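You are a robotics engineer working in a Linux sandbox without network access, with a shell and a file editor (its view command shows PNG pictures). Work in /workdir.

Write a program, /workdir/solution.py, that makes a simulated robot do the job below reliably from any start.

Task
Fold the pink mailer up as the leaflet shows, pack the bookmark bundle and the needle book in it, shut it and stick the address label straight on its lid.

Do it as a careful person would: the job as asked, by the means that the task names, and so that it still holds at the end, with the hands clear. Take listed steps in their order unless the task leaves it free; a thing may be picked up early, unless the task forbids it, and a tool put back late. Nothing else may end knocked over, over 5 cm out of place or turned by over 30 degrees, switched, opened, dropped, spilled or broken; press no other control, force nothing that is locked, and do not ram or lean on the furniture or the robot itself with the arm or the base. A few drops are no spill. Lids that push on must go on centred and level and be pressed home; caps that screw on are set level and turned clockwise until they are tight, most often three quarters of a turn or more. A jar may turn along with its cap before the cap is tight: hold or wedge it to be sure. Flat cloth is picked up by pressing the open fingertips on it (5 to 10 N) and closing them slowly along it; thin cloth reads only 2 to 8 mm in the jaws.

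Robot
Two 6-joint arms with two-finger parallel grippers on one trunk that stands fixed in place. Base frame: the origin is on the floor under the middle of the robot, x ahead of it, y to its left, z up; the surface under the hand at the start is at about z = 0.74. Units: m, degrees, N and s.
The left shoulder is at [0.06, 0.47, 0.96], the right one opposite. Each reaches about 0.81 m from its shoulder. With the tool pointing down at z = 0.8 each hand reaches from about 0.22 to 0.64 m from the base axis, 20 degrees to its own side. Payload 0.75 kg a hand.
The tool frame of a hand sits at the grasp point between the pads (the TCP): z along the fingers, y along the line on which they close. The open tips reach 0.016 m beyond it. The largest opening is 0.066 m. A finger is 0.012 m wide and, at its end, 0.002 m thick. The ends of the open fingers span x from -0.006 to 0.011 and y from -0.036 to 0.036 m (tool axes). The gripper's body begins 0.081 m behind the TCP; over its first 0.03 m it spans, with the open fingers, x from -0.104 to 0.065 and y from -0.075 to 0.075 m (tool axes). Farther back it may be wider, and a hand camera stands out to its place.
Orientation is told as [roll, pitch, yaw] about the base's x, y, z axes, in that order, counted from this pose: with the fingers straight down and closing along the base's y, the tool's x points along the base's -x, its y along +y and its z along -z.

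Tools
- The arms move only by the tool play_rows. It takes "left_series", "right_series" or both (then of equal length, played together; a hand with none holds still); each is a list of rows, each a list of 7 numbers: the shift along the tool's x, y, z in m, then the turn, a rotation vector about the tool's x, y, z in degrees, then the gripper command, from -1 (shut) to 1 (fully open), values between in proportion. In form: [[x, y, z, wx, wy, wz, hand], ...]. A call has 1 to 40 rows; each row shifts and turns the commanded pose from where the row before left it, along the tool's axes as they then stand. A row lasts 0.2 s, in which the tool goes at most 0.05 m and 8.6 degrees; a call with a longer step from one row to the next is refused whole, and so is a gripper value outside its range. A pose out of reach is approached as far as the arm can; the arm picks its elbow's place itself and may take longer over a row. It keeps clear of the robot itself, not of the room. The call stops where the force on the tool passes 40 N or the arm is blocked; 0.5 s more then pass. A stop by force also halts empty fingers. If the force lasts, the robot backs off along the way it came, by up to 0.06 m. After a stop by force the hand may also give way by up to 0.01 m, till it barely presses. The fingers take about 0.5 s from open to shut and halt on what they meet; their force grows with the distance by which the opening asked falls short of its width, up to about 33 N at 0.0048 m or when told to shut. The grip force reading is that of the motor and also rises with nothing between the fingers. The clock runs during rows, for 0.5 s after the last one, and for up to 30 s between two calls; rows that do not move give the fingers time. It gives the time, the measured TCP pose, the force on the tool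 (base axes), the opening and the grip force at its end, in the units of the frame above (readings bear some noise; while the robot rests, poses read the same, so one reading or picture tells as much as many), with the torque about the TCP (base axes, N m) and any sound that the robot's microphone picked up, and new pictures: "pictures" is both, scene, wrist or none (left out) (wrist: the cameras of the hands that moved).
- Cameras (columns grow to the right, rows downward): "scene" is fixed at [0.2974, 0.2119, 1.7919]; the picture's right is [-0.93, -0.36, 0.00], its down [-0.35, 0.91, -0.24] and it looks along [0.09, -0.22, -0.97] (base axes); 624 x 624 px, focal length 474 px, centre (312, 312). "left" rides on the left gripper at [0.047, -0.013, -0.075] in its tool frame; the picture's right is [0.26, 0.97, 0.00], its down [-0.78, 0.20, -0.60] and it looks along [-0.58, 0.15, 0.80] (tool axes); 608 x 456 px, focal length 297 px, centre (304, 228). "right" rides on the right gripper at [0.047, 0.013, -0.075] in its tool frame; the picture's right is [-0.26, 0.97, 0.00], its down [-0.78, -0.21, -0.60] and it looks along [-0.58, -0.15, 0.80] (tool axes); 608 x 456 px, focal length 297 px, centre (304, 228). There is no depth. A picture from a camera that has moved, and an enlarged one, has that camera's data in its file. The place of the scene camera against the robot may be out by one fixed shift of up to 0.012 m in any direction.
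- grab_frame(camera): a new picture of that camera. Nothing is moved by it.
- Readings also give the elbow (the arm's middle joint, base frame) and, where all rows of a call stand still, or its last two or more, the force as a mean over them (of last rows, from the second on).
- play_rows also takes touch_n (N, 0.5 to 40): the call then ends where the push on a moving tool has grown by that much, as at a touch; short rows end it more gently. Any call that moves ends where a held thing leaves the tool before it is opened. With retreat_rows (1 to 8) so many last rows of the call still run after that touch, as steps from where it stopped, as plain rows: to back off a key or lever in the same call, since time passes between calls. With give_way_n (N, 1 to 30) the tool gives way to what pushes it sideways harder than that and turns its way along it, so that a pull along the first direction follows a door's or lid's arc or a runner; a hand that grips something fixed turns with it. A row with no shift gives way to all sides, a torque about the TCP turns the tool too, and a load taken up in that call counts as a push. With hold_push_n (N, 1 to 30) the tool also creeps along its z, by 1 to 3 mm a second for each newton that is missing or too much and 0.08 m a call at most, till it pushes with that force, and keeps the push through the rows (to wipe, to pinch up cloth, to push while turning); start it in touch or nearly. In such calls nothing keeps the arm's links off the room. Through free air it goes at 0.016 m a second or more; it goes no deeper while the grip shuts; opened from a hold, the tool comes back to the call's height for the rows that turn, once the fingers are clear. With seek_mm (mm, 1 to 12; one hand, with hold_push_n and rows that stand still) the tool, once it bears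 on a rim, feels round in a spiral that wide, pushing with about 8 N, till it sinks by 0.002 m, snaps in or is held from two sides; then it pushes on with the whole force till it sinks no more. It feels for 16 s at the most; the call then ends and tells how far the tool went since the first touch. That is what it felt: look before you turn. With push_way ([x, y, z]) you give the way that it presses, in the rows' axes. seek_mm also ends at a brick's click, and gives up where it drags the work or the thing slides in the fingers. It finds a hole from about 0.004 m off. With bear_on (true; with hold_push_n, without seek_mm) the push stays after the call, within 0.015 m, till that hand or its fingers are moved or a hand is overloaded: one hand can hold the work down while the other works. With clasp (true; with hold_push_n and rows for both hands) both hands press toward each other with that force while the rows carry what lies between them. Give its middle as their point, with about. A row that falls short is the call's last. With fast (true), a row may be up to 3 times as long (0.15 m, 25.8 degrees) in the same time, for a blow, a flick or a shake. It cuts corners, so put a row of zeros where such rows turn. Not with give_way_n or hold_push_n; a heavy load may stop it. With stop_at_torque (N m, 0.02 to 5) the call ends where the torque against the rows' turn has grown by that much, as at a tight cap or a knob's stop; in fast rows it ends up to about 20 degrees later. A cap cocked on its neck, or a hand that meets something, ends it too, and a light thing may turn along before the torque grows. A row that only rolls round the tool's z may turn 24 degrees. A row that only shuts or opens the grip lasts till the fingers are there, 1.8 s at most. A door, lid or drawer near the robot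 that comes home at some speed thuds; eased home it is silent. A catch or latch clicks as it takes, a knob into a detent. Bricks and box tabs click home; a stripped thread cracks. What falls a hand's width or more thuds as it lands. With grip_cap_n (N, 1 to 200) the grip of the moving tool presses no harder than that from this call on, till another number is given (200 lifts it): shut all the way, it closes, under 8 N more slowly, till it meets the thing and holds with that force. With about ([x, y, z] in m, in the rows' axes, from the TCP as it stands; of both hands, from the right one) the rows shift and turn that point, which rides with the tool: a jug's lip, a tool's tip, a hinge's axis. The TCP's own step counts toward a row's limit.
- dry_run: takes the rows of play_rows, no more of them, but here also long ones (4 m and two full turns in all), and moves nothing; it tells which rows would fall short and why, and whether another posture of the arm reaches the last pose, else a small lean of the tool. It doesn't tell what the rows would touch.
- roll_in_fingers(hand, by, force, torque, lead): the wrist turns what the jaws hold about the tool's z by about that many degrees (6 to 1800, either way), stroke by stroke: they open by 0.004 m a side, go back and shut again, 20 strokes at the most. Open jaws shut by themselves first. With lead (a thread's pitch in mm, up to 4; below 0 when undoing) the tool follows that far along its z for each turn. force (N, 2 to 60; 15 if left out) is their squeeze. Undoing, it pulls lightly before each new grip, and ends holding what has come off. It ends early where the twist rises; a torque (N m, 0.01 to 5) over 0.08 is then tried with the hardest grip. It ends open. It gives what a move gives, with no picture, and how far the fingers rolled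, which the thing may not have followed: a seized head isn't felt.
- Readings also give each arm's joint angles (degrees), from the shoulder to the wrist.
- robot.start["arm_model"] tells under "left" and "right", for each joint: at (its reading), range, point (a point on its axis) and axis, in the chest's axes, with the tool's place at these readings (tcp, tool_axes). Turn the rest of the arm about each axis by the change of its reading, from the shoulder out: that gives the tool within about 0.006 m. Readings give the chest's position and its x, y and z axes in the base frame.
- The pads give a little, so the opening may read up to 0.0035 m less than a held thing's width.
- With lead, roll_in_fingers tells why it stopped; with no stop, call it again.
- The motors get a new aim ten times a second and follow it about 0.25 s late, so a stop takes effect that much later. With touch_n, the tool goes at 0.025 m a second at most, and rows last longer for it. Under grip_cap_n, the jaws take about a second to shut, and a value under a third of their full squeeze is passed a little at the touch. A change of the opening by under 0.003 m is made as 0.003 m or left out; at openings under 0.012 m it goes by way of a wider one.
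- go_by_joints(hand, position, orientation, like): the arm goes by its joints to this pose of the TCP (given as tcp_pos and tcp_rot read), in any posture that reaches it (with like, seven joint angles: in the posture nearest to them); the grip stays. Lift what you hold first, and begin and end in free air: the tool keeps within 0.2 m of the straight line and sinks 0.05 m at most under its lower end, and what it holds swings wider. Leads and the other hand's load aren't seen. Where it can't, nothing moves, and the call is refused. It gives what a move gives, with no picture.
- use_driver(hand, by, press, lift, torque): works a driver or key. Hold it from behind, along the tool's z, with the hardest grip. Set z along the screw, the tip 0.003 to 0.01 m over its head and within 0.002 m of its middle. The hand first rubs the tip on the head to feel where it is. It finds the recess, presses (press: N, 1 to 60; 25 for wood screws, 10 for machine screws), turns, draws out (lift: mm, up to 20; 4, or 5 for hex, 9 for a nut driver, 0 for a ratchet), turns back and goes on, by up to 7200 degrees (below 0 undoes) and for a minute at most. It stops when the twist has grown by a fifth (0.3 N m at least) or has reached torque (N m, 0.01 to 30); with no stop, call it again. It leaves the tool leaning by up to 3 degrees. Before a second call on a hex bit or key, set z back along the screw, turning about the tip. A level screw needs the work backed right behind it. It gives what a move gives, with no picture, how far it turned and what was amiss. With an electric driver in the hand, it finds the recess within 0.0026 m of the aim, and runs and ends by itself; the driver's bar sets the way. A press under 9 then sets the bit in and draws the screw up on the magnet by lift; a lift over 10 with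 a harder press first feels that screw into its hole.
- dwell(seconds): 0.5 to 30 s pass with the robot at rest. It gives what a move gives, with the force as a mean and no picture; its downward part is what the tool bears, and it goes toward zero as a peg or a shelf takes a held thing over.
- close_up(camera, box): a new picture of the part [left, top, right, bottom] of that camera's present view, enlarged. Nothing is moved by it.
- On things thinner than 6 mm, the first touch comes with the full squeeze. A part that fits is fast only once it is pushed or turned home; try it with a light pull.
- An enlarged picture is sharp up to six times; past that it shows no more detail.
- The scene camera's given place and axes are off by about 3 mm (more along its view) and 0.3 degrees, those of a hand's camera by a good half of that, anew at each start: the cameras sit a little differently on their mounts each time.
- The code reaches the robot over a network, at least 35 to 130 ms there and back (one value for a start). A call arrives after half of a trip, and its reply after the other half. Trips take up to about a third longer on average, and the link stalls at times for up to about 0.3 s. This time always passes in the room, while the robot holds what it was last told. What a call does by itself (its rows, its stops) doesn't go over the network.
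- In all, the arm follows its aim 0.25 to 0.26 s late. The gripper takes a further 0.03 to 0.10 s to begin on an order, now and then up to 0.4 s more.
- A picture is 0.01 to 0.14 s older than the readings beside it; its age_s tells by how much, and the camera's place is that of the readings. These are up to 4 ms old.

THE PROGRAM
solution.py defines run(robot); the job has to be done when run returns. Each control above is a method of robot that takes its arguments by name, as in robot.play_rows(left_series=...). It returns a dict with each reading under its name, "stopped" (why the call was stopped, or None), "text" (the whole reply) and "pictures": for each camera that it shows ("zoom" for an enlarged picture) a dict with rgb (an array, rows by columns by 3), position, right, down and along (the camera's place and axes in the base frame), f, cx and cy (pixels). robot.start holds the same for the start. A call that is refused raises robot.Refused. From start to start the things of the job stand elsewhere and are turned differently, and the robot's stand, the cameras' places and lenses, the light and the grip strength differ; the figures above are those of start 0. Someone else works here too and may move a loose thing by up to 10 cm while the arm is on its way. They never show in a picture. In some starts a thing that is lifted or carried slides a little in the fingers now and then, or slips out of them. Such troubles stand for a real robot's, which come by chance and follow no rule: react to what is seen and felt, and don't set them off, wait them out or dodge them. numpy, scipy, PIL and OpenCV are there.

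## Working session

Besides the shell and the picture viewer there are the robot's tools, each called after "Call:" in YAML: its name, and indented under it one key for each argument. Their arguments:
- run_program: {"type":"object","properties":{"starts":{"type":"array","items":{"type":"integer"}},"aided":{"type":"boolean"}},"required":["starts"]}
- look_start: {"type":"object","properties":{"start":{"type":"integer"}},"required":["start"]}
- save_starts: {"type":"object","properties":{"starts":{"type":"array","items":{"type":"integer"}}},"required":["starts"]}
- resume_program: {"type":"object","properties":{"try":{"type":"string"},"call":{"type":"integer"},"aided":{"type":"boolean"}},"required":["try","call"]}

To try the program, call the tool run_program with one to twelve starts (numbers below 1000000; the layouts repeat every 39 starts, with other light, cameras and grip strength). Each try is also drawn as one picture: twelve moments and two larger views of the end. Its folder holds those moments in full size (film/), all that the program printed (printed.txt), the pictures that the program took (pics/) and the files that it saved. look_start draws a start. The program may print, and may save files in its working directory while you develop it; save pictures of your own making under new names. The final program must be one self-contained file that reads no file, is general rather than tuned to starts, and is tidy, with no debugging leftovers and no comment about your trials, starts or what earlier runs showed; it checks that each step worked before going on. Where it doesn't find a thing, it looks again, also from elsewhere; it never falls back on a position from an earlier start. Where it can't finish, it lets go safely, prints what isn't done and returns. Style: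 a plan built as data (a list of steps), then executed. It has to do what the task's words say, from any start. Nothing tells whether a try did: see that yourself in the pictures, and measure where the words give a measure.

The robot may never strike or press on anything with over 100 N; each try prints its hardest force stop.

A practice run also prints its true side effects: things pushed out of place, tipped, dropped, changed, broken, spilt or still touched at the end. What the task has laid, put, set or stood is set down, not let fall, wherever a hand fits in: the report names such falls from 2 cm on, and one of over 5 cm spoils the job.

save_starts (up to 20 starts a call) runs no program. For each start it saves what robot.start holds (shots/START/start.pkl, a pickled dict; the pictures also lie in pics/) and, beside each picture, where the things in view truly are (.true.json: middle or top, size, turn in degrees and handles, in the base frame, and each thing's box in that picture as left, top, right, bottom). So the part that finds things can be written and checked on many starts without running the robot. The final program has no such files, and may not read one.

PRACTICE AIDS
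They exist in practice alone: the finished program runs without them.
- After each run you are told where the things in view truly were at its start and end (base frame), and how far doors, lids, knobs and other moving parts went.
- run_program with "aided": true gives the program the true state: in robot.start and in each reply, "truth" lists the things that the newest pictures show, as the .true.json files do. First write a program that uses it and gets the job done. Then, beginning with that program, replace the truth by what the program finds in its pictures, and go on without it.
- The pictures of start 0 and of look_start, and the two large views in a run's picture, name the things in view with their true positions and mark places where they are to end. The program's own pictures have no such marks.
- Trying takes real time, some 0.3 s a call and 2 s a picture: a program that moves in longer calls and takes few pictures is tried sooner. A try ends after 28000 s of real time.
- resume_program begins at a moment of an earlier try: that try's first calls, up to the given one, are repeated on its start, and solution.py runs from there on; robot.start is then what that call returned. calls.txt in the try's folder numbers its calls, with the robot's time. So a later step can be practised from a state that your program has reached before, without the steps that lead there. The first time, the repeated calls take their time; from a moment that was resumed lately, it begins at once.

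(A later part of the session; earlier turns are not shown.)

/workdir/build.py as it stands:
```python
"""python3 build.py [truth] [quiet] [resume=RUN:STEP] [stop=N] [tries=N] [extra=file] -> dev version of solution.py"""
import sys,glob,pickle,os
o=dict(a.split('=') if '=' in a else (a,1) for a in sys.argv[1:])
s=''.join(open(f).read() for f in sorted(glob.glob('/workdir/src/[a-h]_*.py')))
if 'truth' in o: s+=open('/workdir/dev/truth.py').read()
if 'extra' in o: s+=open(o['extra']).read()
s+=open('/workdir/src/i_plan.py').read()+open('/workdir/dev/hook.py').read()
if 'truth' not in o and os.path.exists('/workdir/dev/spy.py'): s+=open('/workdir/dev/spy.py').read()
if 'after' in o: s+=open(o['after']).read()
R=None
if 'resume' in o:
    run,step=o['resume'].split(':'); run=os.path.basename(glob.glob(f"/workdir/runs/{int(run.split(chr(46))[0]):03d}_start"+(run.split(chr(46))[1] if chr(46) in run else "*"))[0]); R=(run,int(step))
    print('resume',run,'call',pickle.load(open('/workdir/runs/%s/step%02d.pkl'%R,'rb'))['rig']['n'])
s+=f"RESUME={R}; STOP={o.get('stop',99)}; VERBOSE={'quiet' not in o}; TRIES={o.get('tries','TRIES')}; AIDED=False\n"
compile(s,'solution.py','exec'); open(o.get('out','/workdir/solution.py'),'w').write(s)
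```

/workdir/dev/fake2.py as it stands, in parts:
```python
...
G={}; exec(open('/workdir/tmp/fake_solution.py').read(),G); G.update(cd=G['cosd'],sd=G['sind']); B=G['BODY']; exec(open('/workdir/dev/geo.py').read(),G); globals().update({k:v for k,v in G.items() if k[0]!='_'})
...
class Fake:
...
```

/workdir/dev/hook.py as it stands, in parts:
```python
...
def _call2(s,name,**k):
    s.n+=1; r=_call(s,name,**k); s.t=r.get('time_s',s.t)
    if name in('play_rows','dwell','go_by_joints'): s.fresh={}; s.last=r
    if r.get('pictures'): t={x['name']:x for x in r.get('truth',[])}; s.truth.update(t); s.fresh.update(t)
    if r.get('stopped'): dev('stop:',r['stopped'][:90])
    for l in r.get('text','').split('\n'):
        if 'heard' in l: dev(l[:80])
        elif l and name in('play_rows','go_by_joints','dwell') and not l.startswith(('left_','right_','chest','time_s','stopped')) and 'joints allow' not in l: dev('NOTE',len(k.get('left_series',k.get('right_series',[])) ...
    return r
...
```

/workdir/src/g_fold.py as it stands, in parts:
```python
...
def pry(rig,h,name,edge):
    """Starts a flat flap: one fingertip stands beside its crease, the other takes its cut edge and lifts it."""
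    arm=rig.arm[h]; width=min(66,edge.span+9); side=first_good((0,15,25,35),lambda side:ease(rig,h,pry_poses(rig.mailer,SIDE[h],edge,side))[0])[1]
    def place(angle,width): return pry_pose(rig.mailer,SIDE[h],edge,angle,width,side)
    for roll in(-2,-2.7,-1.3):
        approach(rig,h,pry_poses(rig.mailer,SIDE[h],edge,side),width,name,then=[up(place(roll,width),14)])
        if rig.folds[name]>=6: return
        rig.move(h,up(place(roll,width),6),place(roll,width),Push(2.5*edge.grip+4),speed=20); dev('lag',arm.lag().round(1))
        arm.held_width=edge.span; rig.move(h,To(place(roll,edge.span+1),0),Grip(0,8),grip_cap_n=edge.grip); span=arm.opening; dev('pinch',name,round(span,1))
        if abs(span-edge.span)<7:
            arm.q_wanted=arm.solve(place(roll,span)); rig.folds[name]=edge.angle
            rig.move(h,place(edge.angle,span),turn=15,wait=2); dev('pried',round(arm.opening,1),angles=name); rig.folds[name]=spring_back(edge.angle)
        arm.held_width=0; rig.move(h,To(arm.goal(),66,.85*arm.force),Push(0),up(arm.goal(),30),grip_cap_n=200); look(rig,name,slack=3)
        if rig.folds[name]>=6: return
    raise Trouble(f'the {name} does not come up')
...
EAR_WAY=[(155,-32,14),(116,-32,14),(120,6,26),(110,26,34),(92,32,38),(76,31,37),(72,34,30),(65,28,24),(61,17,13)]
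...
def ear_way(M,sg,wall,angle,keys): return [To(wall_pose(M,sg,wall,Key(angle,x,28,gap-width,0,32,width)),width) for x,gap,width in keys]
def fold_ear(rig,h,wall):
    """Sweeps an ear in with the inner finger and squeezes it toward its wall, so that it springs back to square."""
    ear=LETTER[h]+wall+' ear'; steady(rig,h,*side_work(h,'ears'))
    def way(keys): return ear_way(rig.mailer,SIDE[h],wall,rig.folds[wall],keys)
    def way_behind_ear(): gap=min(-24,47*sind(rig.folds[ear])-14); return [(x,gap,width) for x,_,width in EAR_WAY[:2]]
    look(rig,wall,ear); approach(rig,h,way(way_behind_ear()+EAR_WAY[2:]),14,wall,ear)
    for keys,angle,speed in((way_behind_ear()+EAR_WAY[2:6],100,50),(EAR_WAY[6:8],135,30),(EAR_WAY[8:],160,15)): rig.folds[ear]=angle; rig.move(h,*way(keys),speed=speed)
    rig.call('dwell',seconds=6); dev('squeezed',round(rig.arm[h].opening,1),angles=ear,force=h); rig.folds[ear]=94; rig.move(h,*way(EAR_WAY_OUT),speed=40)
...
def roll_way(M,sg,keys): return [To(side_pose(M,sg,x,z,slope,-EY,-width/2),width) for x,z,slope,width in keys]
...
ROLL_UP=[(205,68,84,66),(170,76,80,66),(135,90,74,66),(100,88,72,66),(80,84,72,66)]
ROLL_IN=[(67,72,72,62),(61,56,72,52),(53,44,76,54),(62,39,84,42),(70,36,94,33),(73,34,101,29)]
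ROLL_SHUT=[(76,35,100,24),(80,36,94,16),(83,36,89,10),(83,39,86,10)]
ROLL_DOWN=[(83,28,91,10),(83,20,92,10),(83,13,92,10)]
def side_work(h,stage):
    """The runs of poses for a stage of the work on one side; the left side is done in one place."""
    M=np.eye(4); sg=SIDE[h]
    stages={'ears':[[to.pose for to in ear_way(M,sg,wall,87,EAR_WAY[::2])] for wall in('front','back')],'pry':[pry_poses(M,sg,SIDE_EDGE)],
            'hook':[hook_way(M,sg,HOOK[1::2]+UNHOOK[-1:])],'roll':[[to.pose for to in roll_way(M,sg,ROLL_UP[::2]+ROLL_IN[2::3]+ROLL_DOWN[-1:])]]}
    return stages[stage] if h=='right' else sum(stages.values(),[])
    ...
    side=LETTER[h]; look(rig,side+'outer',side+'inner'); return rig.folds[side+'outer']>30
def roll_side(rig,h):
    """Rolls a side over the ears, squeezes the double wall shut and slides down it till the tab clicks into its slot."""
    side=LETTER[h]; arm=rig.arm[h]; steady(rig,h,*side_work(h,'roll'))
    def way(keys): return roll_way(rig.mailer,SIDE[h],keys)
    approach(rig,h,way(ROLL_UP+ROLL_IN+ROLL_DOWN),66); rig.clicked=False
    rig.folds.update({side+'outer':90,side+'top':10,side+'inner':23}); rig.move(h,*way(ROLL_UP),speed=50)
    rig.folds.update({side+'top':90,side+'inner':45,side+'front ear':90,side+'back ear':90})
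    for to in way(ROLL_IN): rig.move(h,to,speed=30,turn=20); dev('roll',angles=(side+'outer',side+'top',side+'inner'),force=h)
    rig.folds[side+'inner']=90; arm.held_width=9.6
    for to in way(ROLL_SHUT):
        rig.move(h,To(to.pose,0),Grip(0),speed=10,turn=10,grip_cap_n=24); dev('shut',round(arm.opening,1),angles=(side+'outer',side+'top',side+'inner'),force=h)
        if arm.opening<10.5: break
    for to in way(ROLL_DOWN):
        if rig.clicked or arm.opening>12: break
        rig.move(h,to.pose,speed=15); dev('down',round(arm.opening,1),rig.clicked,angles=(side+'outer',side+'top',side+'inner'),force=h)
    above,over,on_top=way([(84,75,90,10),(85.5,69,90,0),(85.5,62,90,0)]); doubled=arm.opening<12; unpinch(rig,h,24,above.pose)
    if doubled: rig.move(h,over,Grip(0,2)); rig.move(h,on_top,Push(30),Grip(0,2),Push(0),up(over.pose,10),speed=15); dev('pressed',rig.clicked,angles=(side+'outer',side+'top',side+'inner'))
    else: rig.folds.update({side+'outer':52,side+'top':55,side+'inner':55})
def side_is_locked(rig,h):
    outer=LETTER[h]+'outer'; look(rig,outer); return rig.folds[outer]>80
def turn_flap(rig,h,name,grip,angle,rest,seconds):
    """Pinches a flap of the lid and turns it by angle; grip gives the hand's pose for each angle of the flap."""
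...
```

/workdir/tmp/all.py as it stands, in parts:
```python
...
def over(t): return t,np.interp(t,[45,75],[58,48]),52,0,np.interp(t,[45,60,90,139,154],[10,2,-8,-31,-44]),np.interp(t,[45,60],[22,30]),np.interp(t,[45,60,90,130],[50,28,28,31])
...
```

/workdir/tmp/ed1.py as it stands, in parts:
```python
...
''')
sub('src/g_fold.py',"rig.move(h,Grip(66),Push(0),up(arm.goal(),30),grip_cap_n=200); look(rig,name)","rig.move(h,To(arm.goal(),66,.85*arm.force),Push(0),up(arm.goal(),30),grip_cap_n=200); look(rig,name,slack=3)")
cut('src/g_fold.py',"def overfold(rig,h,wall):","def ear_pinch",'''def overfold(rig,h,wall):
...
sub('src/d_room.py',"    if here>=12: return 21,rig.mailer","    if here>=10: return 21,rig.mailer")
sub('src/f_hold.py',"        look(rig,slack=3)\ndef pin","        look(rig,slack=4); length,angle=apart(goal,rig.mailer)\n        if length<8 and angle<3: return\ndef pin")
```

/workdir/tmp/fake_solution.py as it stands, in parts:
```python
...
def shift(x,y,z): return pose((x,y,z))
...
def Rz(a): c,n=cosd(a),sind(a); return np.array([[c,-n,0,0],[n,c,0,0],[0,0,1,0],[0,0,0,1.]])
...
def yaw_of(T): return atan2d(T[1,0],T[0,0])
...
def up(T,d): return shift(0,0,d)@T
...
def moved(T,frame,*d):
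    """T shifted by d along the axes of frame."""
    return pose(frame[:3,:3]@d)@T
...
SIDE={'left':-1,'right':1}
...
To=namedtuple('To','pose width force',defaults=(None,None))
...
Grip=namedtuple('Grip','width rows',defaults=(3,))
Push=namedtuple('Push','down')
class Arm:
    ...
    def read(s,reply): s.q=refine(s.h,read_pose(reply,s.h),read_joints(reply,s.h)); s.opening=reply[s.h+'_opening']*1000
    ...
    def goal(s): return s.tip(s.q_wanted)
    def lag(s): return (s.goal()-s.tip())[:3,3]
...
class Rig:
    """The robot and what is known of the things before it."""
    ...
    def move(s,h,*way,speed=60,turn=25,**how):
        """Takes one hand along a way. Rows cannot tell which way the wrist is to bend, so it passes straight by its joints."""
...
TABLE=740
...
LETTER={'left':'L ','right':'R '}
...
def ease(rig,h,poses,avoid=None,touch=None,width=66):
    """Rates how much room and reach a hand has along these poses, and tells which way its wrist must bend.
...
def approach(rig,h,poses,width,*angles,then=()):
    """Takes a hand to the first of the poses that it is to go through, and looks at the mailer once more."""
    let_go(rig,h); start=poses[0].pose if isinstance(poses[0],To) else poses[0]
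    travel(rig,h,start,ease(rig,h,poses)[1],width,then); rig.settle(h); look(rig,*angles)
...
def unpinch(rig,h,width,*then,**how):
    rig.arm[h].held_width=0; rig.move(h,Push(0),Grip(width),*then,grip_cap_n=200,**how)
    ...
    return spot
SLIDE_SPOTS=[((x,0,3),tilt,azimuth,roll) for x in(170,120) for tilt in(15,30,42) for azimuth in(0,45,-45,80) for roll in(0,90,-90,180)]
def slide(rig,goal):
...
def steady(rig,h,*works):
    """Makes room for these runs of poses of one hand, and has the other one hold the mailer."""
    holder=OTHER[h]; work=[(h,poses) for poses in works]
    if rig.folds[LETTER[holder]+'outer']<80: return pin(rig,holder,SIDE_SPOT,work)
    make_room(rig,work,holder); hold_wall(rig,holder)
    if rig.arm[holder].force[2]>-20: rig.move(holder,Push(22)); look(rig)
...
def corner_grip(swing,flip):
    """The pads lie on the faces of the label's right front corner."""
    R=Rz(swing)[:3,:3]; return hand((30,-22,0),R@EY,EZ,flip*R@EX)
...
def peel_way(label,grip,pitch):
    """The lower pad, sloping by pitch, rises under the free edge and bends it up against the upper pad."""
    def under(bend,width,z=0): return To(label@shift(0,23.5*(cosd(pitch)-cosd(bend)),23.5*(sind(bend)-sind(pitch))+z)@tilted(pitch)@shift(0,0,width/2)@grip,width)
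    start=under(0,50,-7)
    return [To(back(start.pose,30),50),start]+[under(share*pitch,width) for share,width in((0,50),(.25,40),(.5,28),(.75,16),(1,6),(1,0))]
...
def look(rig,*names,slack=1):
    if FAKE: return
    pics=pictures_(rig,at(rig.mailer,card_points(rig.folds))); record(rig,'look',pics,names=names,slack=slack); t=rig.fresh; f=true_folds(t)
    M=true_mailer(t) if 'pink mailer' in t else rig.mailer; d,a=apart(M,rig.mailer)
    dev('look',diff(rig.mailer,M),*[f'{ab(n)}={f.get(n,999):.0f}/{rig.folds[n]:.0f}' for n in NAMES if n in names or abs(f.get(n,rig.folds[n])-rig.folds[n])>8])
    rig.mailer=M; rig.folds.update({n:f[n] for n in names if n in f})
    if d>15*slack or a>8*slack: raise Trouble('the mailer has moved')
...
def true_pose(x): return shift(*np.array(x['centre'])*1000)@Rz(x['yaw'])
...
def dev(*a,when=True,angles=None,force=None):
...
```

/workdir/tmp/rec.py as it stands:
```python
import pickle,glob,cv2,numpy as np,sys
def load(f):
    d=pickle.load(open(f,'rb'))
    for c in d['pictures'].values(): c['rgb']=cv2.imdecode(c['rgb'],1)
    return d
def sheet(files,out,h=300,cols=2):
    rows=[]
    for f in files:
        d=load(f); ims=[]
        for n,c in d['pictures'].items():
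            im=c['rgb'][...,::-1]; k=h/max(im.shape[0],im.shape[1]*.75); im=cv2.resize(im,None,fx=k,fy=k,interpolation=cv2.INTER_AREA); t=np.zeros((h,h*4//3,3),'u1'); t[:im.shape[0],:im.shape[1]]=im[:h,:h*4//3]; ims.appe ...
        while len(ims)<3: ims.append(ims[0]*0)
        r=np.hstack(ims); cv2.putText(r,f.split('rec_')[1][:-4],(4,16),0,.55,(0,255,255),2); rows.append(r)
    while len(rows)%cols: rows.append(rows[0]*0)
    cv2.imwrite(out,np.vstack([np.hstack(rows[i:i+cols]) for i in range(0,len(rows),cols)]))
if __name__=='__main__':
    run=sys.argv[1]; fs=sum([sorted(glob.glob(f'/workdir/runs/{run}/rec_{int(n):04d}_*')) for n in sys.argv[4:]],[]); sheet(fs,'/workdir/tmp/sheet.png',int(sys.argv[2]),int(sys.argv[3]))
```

```bash
cd /workdir; sed -i "s/'time_s','stopped')/'time_s','stopped','stops so')/" dev/hook.py; f(){ grep -v "stops so far" $1 | cut -c1-170; }; f runs/079_start36/log.txt | sed -n '6,16p'; f runs/079_start36/log.txt | tail -16; echo; f runs/079_start28/log.txt | tail -16; echo; f runs/079_start17/log.txt | grep -B6 -A3 "stop:.*force" | tail -12; echo;  f runs/079_start5/log.txt | grep -B8 -A8 "TROUBLE the left"; for d in runs/079_*; do echo $d $(grep -E "held|pressed|label on|NOTE.*reach|unsettled" $d/log.txt | grep -v "stop" | cut -d' ' -f3- | cut -c1-50| tr '\n' '|'); done
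```

```text
28 26 look (0.0,0.0,0.0)
28 26 place 20 [305.  20.] -90
28 26 spot left 5 ((120, 0, 3), 42, 80, 90)
28 26 tight spot left 5 ((120, 0, 3), 42, 80, 90)
29 31 NOTE 11 left hand out of reach, approached as far as the arm can: row 9 (row 9: the arm would meet the robot's body; short by 0.021 m and 2.0 degrees)
36 34 look (0.0,0.0,0.0)
37 37 hold left lag[1 0 0] F[-3 -2 22]
37 37 spot right 16 ((120, 0, 3), 15, 0, 0)
44 44 look (0.0,0.0,0.0)
45 46 hold right lag[ 1  0 -1] F[-3  5 14]
46 47 stop: stopped in row 5 (left hand): the force on the tool passed its limit at 40 N (the readings
847 1030 home 91 lid=91 tuck=89 lag[ 5 -8 -2] F[ 0  3 16]
851 1033 look (-2.0,-23.0,2.0) lid=90/91 tuck=89/89
851 1033 == 20 peel the label off its feeder
855 1036 look (0.0,0.0,0.0)
858 1036 label plan 16 40 -1 60
860 1041 by joints [ 0.3  0.9  0.  -0.9  0.7  0.8]
867 1050 label pinch 0.0
872 1053 NOT DONE peel the label off its feeder
874 1057 by joints [-0.3  0.   0.8  1.4 -0.4 -1.7]
878 1060 look (0.0,0.0,0.0)
881 1060 label plan 16 40 -1 60
883 1064 by joints [ 0.4  0.8  0.   1.1  0.7 -1.3]
890 1074 label pinch 6.0
891 1075 stop: stopped in row 3 (right hand): the held thing left the tool; the commanded pose is now the
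897 1079 NOT DONE peel the label off its feeder
897 1079 == end

815 1001 home 86 lid=85 tuck=94 lag[ 6 -5  2] F[2 3 9]
817 1002 home 91 lid=91 tuck=88 lag[ 6 -4  1] F[-3 -1 14]
821 1005 look (-5.9,-16.2,-1.0) lid=91/91 tuck=88/89
821 1005 == 20 peel the label off its feeder
825 1008 look (0.0,0.0,0.0)
828 1008 label plan 16 -20 -1 50
835 1018 label pinch 0.0
840 1021 == 21 lay the label on the lid
843 1021 look (0.0,0.0,0.0)
850 1028 look (0.0,0.0,0.0)
853 1028 label in hand [ 3.2  0.  -4.8]
855 1032 pin 16
868 1052 look (-2.0,0.3,0.0)
871 1052 label on [-16.  13.  14.] -7 20 [0.799, 0.829]
871 1052 NOT DONE lay the label on the lid
874 1052 look (0.0,0.0,0.0)

470 638 NOT DONE raise the right side
--
539 710 shut 17.5 RO=89 RT=93 RI=69 lag[2 1 0] F[-5  2  0]
541 712 shut 8.7 RO=90 RT=70 RI=110 lag[ 1  0 -2] F[-8  4  0]
543 713 down 8.3 False RO=90 RT=67 RI=113 lag[  1   0 -10] F[-5  2 10]
545 714 down 8.4 False RO=90 RT=70 RI=110 lag[  1  -1 -18] F[ 22 -14  24]
546 716 heard: click
547 716 down 8.6 True RO=90 RT=80 RI=100 lag[  1  -2 -23] F[ 17 -13  32]
548 716 stop: stopped in row 1 (right hand): the force on the tool passed its limit at 40 N (the reading
548 716 TROUBLE a hand was stopped
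553 723 look (-2.0,-0.0,1.0) RO=90/90 RT=80/90 RI=99/90
553 723 == 13 bend the tuck flap

329 442 look (0.0,0.0,-0.0) front=88/85 LFE=-6/-22
334 448 look (0.0,0.0,-0.0) front=88/88 LFE=-6/-6
337 454 stop: stopped in row 3 (left hand): the held thing left the tool; the commanded pose is now the 
341 463 squeezed 11.7 LFE=163 lag[3 0 4] F[ 3  6 -7]
345 466 look (1.7,5.6,-3.0) LFE=96/94
345 466 == 6 fold the left back ear in
348 466 look (0.0,0.0,0.0) back=80/87 LBE=999/-22
353 470 look (0.0,0.0,0.0) back=80/80 LBE=-24/-22
353 470 TROUBLE the left hand cannot reach [489.  33. 762.]
358 475 look (0.3,-1.0,0.0) LBE=-24/100
358 475 NOT DONE fold the left back ear in
361 475 look (0.0,0.0,0.0)
361 475 place 14 [340. -90.] -100
363 487 spot left 16 ((170, 0, 3), 15, 0, 0)
370 493 look (0.0,0.0,0.0)
371 495 hold left lag[ 1  1 -1] F[0 1 6]
371 495 spot right 16 ((120, 0, 3), 42, 0, 0)
runs/079_start10 held back=155|held front=146|pressed True LO=90 LT=80 LI=99|pressed True RO=90 RT=89 RI=90|== 21 lay the label on the lid|label on [-1. 2. 0.] -1 3 [0.798, 0.802]|label on [-1. 2. 0.] -1 3 [0.798, 0.802]|
runs/079_start12 held back=155|held front=147|pressed True LO=90 LT=89 LI=91|pressed True RO=90 RT=87 RI=92|== 21 lay the label on the lid|label on [2. 1. 1.] -2 3 [0.798, 0.803]|label on [1. 2. 0.] -2 3 [0.798, 0.802]|
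runs/079_start17 held back=156|held front=147|pressed True LO=90 LT=90 LI=89|== 21 lay the label on the lid|label on [2. 1. 0.] 0 3 [0.798, 0.802]|label on [3. 1. 0.] 0 3 [0.798, 0.802]|
runs/079_start21 held back=155|held front=149|pressed True LO=90 LT=95 LI=84|pressed True RO=90 RT=88 RI=91|== 21 lay the label on the lid|label on [ 1. -0. 0.] -2 3 [0.798, 0.803]|label on [ 1. -0. 0.] -2 3 [0.798, 0.802]|
runs/079_start28 held back=155|held front=147|pressed True LO=90 LT=88 LI=92|pressed True RO=90 RT=85 RI=95|== 21 lay the label on the lid|label on [-16. 13. 14.] -7 20 [0.799, 0.829]|NOT DONE lay the label on the lid|
runs/079_start33 held back=154|held front=147|pressed True LO=90 LT=80 LI=99|pressed True RO=90 RT=87 RI=92|== 21 lay the label on the lid|NOTE 6 right hand out of reach, approached as far |NOTE 3 right hand out of reach, approached as far |label on [1. 4. 0.] -2 3 [0.798, 0.802]|label on [2. 5. 0.] -2 3 [0.798, 0.802]|
runs/079_start36 NOTE 11 left hand out of reach, approached as far |held back=154|held front=149|pressed True LO=90 LT=84 LI=95|pressed True RO=90 RT=94 RI=86|
runs/079_start5 held back=152|held front=148|pressed True LO=90 LT=95 LI=84|pressed True RO=90 RT=87 RI=93|== 21 lay the label on the lid|label on [1. 4. 0.] -3 3 [0.798, 0.802]|label on [2. 4. 0.] -3 3 [0.798, 0.802]|
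```

```bash
cd /workdir; ls runs/079_start36/rec_08[6-9]* runs/079_start28/rec_08[3-7]* | xargs -n1 basename | tr '\n' ' '; python3 - <<'EOF'
import sys,glob; sys.path.insert(0,'/workdir/tmp'); from rec import *
fs=sorted(glob.glob('/workdir/runs/079_start36/rec_08[6-9]*label*'))[:2]+sorted(glob.glob('/workdir/runs/079_start28/rec_08[3-7]*label*'))
print(fs); sheet(fs,'/workdir/tmp/sheet.png',250,2)
EOF
```

```text
rec_0833_labelhover.pkl rec_0840_labelheld.pkl rec_0843_look.pkl rec_0850_look.pkl rec_0853_labelcarry.pkl rec_0868_look.pkl rec_0871_labelon.pkl rec_0874_look.pkl rec_0865_labelhover.pkl rec_0872_labelheld.pkl rec_0878_look.pkl rec_0881_label.pkl rec_0888_labelhover.pkl rec_0897_labelheld.pkl ['/workdir/runs/079_start36/rec_0865_labelhover.pkl', '/workdir/runs/079_start36/rec_0872_labelheld.pkl', '/workdir/runs/079_start28/rec_0833_labelhover.pkl', '/workdir/runs/079_start28/rec_0840_labelheld.pkl', '/workdir/runs/079_start28/rec_0853_labelcarry.pkl', '/workdir/runs/079_start28/rec_0871_labelon.pkl']
```

View /workdir/tmp/sheet.png

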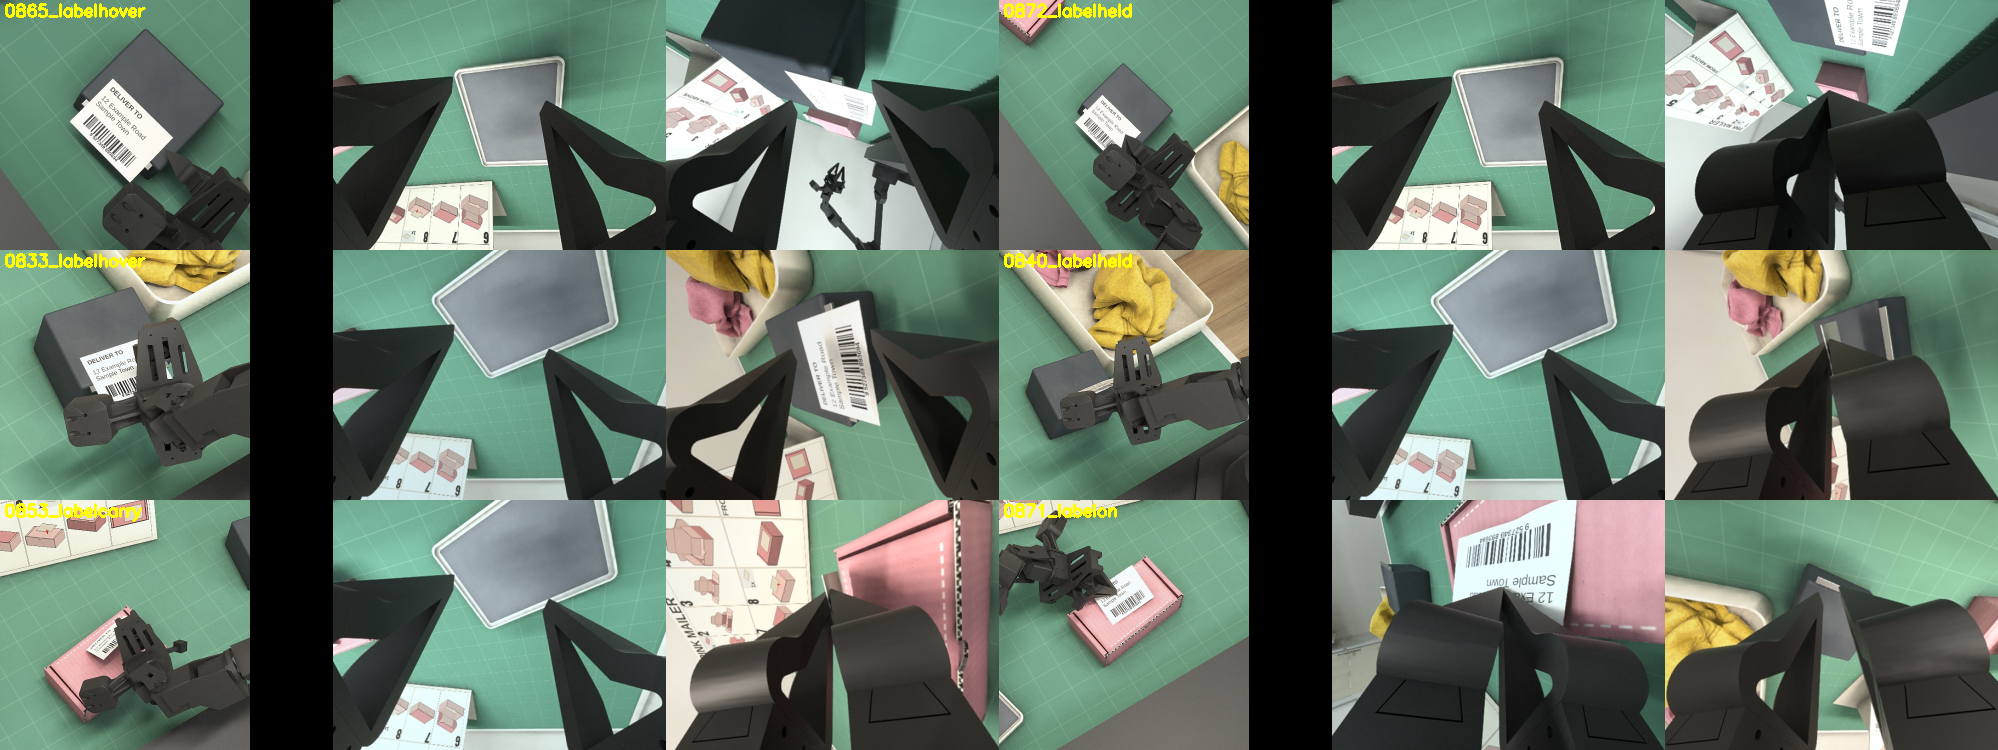

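```bash
cd /workdir; python3 tmp/rec.py 079_start28 480 1 868 871; sed -n '853,868p' runs/079_start28/calls.txt | cut -c1-120; grep -h -E "label plan|in hand|pin |label pinch" runs/079_*/log.txt runs/075_*/log.txt | cut -d' ' -f3- | grep -E "label|^pin" | paste - - - - | head -12
```

```text
853 1027.8 s grab_frame
854 1028.6 s play_rows
855 1032.4 s play_rows
856 1036.0 s play_rows
857 1037.8 s play_rows
858 1039.1 s play_rows
859 1040.5 s play_rows
860 1041.8 s play_rows
861 1043.4 s play_rows
862 1045.1 s play_rows
863 1046.5 s play_rows
864 1050.5 s play_rows
865 1052.0 s play_rows
866 1052.1 s close_up
867 1052.1 s grab_frame
868 1052.2 s grab_frame
label plan 16 -20 1 50	label pinch 0.0	label in hand [-0.  -1.5 -1.5]	pin 16
label plan 16 -20 1 50	label pinch 0.0	label in hand [ 1.9 -1.4 -3.4]	pin 16
label plan 16 0 1 50	label pinch 0.0	label in hand [ 1.  -0.9 -1.6]	pin 16
label plan 16 -20 1 65	label pinch 0.0	label in hand [ 3.2 -0.6 -4.1]	pin 16
label plan 16 -20 -1 50	label pinch 0.0	label in hand [ 3.2  0.  -4.8]	pin 16
label plan 16 20 1 50	label pinch 0.0	label in hand [ 0.9  2.4 -4. ]	pin 16
label plan 16 40 -1 60	label pinch 0.0	label plan 16 40 -1 60	label pinch 6.0
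label plan 16 0 1 50	label pinch 0.0	label in hand [ 1.2  0.  -3.7]	pin 16
label plan 16 -20 1 50	label pinch 0.0	label in hand [ 2.6  1.8 -5.5]	pin 16
label plan 16 0 1 50	label pinch 0.0	label in hand [-2.2 -2.8 -5.1]	pin 16
label plan 16 -20 1 50	label pinch 0.0	label in hand [ 1.6  2.6 -4.2]	pin 16
```

View /workdir/tmp/sheet.png

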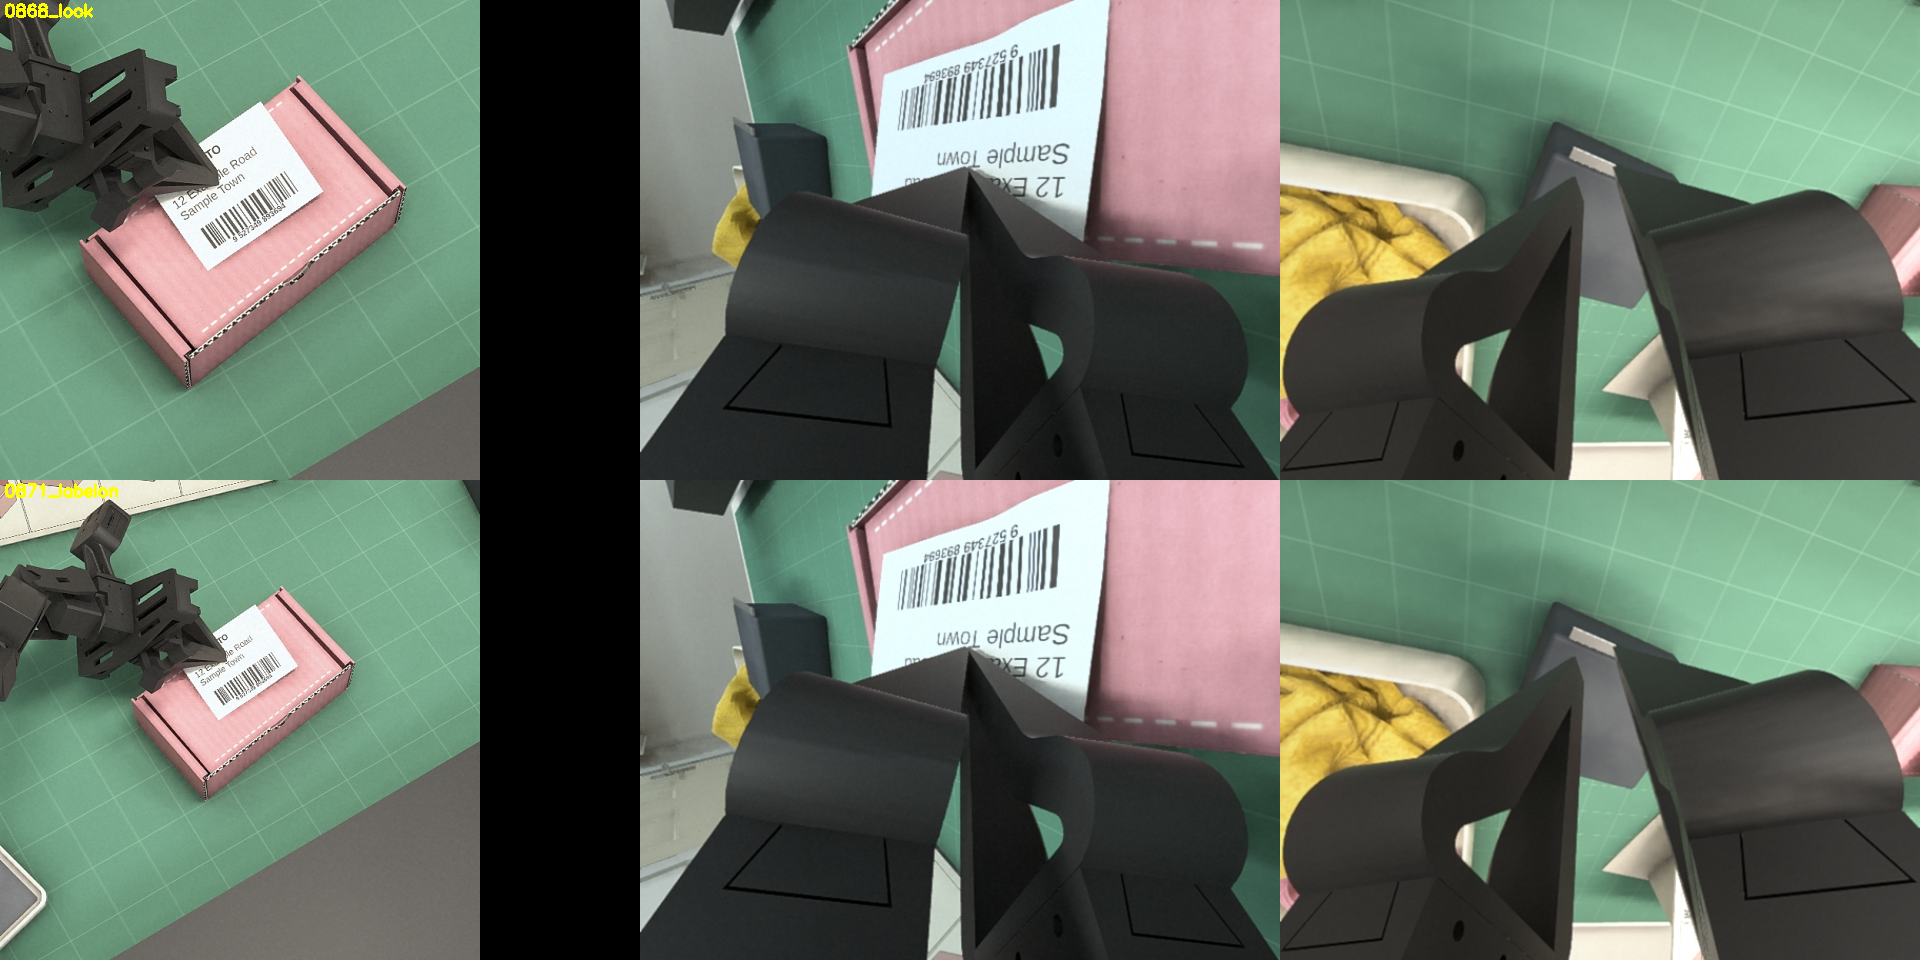

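```bash
cd /workdir; cat > tmp/ed2.py <<'EOF'
import sys; sys.path.insert(0,'/workdir/tmp'); from sub import *
sub('src/g_fold.py',"rig.move(h,To(arm.goal(),66,.85*arm.force),Push(0),up(arm.goal(),30),grip_cap_n=200)","rig.move(h,Push(1.5*edge.grip)); rig.move(h,To(arm.goal(),66,.8*arm.force),Push(0),up(arm.goal(),30),grip_cap_n=200)")
sub('src/f_hold.py',"SLIDE_SPOTS=[((x,0,3),tilt,azimuth,roll) for x in(170,120) for tilt in(15,30,42)","SLIDE_SPOTS=[((x,y,3),tilt,azimuth,roll) for x,y in((170,0),(120,0),(110,75),(105,160)) for tilt in(15,30,42)")
sub('src/g_fold.py',"def side_work(h,stage):","def side_work(rig,h,stage):")
sub('src/g_fold.py',"ear_way(M,sg,wall,87,EAR_WAY[::2])","ear_way(M,sg,wall,min(87,rig.folds[wall]),EAR_WAY[::2])")
s=open('/workdir/src/g_fold.py').read().replace("side_work(h,'","side_work(rig,h,'"); open('/workdir/src/g_fold.py','w').write(s)
sub('src/g_fold.py',"    ear=LETTER[h]+wall+' ear'; steady(rig,h,*side_work(rig,h,'ears'))","    ear=LETTER[h]+wall+' ear'; look(rig,'front','back',ear); steady(rig,h,*side_work(rig,h,'ears'))")
sub('src/g_fold.py',"    look(rig,wall,ear); approach(rig,h,way(way_behind_ear()","    approach(rig,h,way(way_behind_ear()")
cut('src/g_fold.py',"def roll_side(rig,h):","def side_is_locked",'''def roll_side(rig,h):
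    """Rolls a side over the ears, squeezes the double wall shut and slides down it till the tab clicks into its slot."""
    side=LETTER[h]; arm=rig.arm[h]; steady(rig,h,*side_work(rig,h,'roll'))
    def way(keys): return roll_way(rig.mailer,SIDE[h],keys)
    approach(rig,h,way(ROLL_UP+ROLL_IN+ROLL_DOWN),66); rig.clicked=False
    rig.folds.update({side+'outer':90,side+'top':10,side+'inner':23}); rig.move(h,*way(ROLL_UP),speed=50)
    rig.folds.update({side+'top':90,side+'inner':45,side+'front ear':90,side+'back ear':90})
    for to in way(ROLL_IN): rig.move(h,to,speed=30,turn=20); dev('roll',angles=(side+'outer',side+'top',side+'inner'),force=h)
    rig.folds[side+'inner']=90; arm.held_width=9.6
    for to in way(ROLL_SHUT):
        rig.move(h,To(to.pose,0),Grip(0),speed=10,turn=10,grip_cap_n=24); dev('shut',round(arm.opening,1),angles=(side+'outer',side+'top',side+'inner'),force=h)
        if arm.opening<10.5: break
    doubled=7<arm.opening<12; above,over,on_top=way([(84,75,90,10),(85.5,69,90,0),(85.5,62,90,0)])
    for to in way(ROLL_DOWN):
        if rig.clicked or not doubled: break
        rig.move(h,to.pose,speed=15); dev('down',round(arm.opening,1),rig.clicked,angles=(side+'outer',side+'top',side+'inner'),force=h)
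    rig.move(h,moved(arm.goal(),np.eye(4),0,0,-.5*arm.lag()[2]),speed=150) if False else None
    unpinch(rig,h,24,above.pose)
    if doubled: rig.move(h,over,Grip(0,2)); rig.move(h,on_top,Push(30),Grip(0,2),Push(0),up(over.pose,10),speed=15); dev('pressed',rig.clicked,angles=(side+'outer',side+'top',side+'inner'))
    else: rig.folds.update({side+'outer':52,side+'top':55,side+'inner':55})
''')
sub('src/g_fold.py',"    rig.move(h,moved(arm.goal(),np.eye(4),0,0,-.5*arm.lag()[2]),speed=150) if False else None\n","")
EOF
python3 tmp/ed2.py; grep -h -E "down |heard|pressed" runs/079_*/log.txt | cut -d' ' -f3- | cut -c1-70 | paste - - - | head -30
python3 build.py truth out=tmp/fake_solution.py; cat > tmp/lab.py <<'EOF'
import sys; sys.argv=['x','-f']; src=open('/workdir/dev/fake2.py').read().split("if __name__")[0]; exec(src)
for n in range(39):
    f=Fake(n); rig=Rig(f); G['AIDED']=True; L=true_pose(rig.truth['address label']); rig.things['feeder']=(shift(L[0,3],L[1,3],TABLE)@Rz(yaw_of(L))@shift(0,36,38),np.array([60,71,38])); o=[]
    for swing in(-20,0,20):
        best=[]
        for pitch in(40,50,60,70):
            r=[]
            for flip in(1,-1):
                way=peel_way(L,corner_grip(swing,flip),pitch); r.append(ease(rig,'right',[way[0].pose,way[1].pose,way[-1].pose,up(way[-1].pose,85)],touch='feeder')[0])
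            best.append('%3d'%min(max(r),30))
        o.append(' '.join(best))
    if n in(36,) or max(int(x) for a in o for x in a.split())<22: print(n,L[:2,3],round(yaw_of(L)),' | '.join(o))
EOF
python3 tmp/lab.py
```

```text
down 8.4 False LO=90 LT=69 LI=111 lag[ -1  -1 -12] F[ 4  1 12]	heard: click	down 8.7 True LO=90 LT=80 LI=100 lag[ -2  -2 -18] F[-18 -18  26]
pressed True LO=90 LT=80 LI=99	down 8.6 False RO=90 RT=69 RI=111 lag[  2  -3 -10] F[-7  3 10]	heard: click
down 8.7 True RO=90 RT=80 RI=101 lag[  2  -4 -17] F[ 24 -13  22]	pressed True RO=90 RT=89 RI=90	down 8.4 False LO=90 LT=71 LI=109 lag[ -2   0 -11] F[-16 -15  16]
heard: click	down 8.8 True LO=90 LT=80 LI=100 lag[ -2  -1 -16] F[-17 -16  22]	pressed True LO=90 LT=89 LI=91
down 8.4 False RO=90 RT=70 RI=110 lag[  1   2 -10] F[-2  0 13]	heard: click	down 9.1 True RO=90 RT=81 RI=99 lag[  1   0 -12] F[ 13 -11  23]
pressed True RO=90 RT=87 RI=92	down 8.4 False LO=90 LT=71 LI=110 lag[ -1   0 -12] F[-17 -17  21]	heard: click
down 8.7 True LO=90 LT=80 LI=101 lag[ -1  -2 -19] F[-21 -19  27]	pressed True LO=90 LT=90 LI=89	down 8.3 False RO=90 RT=67 RI=113 lag[  1   0 -10] F[-5  2 10]
down 8.4 False RO=90 RT=70 RI=110 lag[  1  -1 -18] F[ 22 -14  24]	heard: click	down 8.6 True RO=90 RT=80 RI=100 lag[  1  -2 -23] F[ 17 -13  32]
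down 8.6 False LO=90 LT=69 LI=111 lag[ -1  -1 -12] F[ 5  5 11]	heard: click	down 8.7 True LO=90 LT=80 LI=101 lag[ -2  -3 -18] F[-21 -21  23]
pressed True LO=90 LT=95 LI=84	down 8.6 False RO=90 RT=69 RI=111 lag[ 2  0 -7] F[-8  4  9]	down 8.7 False RO=90 RT=79 RI=102 lag[  3  -1 -14] F[ 21 -16  22]
heard: click	down 8.9 True RO=90 RT=80 RI=101 lag[  3  -2 -20] F[ 8 -6 29]	pressed True RO=90 RT=88 RI=91
down 8.6 False LO=90 LT=79 LI=101 lag[ -2   0 -12] F[-14 -16  18]	heard: click	down 8.9 True LO=90 LT=80 LI=100 lag[ -3  -2 -17] F[-13 -13  24]
pressed True LO=90 LT=88 LI=92	down 8.6 False RO=90 RT=69 RI=111 lag[ 2  2 -8] F[-8  4  8]	heard: click
down 8.6 True RO=90 RT=80 RI=100 lag[  3   1 -14] F[ 19 -13  19]	pressed True RO=90 RT=85 RI=95	down 8.4 False LO=90 LT=68 LI=112 lag[ -3   2 -11] F[ 0 -1 12]
heard: click	down 8.7 True LO=90 LT=80 LI=100 lag[ -3   0 -17] F[-16 -18  26]	pressed True LO=90 LT=80 LI=99
down 8.4 False RO=90 RT=67 RI=113 lag[  3   0 -10] F[ 1 -1 10]	heard: click	down 8.7 True RO=90 RT=80 RI=101 lag[  4  -1 -16] F[ 24 -16  23]
pressed True RO=90 RT=87 RI=92	down 8.4 False LO=90 LT=68 LI=112 lag[ -3  -2 -13] F[ 3  2 13]	heard: click
down 8.7 True LO=90 LT=81 LI=100 lag[ -3  -3 -18] F[-16 -22  26]	pressed True LO=90 LT=84 LI=95	down 8.1 False RO=90 RT=61 RI=119 lag[  0  -2 -11] F[-3  0 15]
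down 8.4 False RO=90 RT=67 RI=112 lag[  2  -4 -18] F[ 25 -10  25]	heard: click	down 8.7 True RO=90 RT=81 RI=100 lag[  3  -5 -21] F[ 9 -2 31]
pressed True RO=90 RT=94 RI=86	down 8.5 False LO=90 LT=71 LI=109 lag[  0  -1 -10] F[-16 -20  15]	heard: click
down 9.0 True LO=90 LT=81 LI=100 lag[  0  -3 -15] F[-16 -19  19]	pressed True LO=90 LT=95 LI=84	down 8.5 False RO=90 RT=70 RI=110 lag[  3   0 -10] F[-3  0 12]
heard: click	down 8.8 True RO=90 RT=81 RI=100 lag[  3  -2 -13] F[ 14 -10  20]	pressed True RO=90 RT=87 RI=93
36 [ 313. -281.] -83 -19  -5  10  27 | -16  -2  13  19 | -12  -9   0  10
```

```bash
cd /workdir; python3 - <<'EOF'
import sys,glob; sys.path.insert(0,'/workdir/tmp'); from rec import *
fs=[]
for r in('079_start10','079_start17','079_start5'):
    for k in('item','hover','carry','packed'): fs.append(sorted(glob.glob(f'/workdir/runs/{r}/rec_*_{k}.pkl'))[r=='079_start17'])
sheet(fs,'/workdir/tmp/sheet.png',250,2)
EOF
ls runs/079_start10 | sed 's/[0-9]//g' | sort | uniq -c; du -sh runs; df -h /workdir | tail -1
```

```text
      1 calls.txt
      1 film
      1 film.png
      1 log.txt
      1 pics
      1 printed.txt
      4 rec__cal.pkl
      2 rec__carry.pkl
      2 rec__hover.pkl
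      2 rec__item.pkl
      1 rec__label.pkl
      1 rec__labelcarry.pkl
      1 rec__labelheld.pkl
      1 rec__labelhover.pkl
      2 rec__labelon.pkl
    117 rec__look.pkl
      2 rec__packed.pkl
      1 rec__start.pkl
      1 rec__things.pkl
      1 solution.py
     25 step.pkl
6.5G	runs
/dev/vda        252G  8.1G   74G  10% /
```

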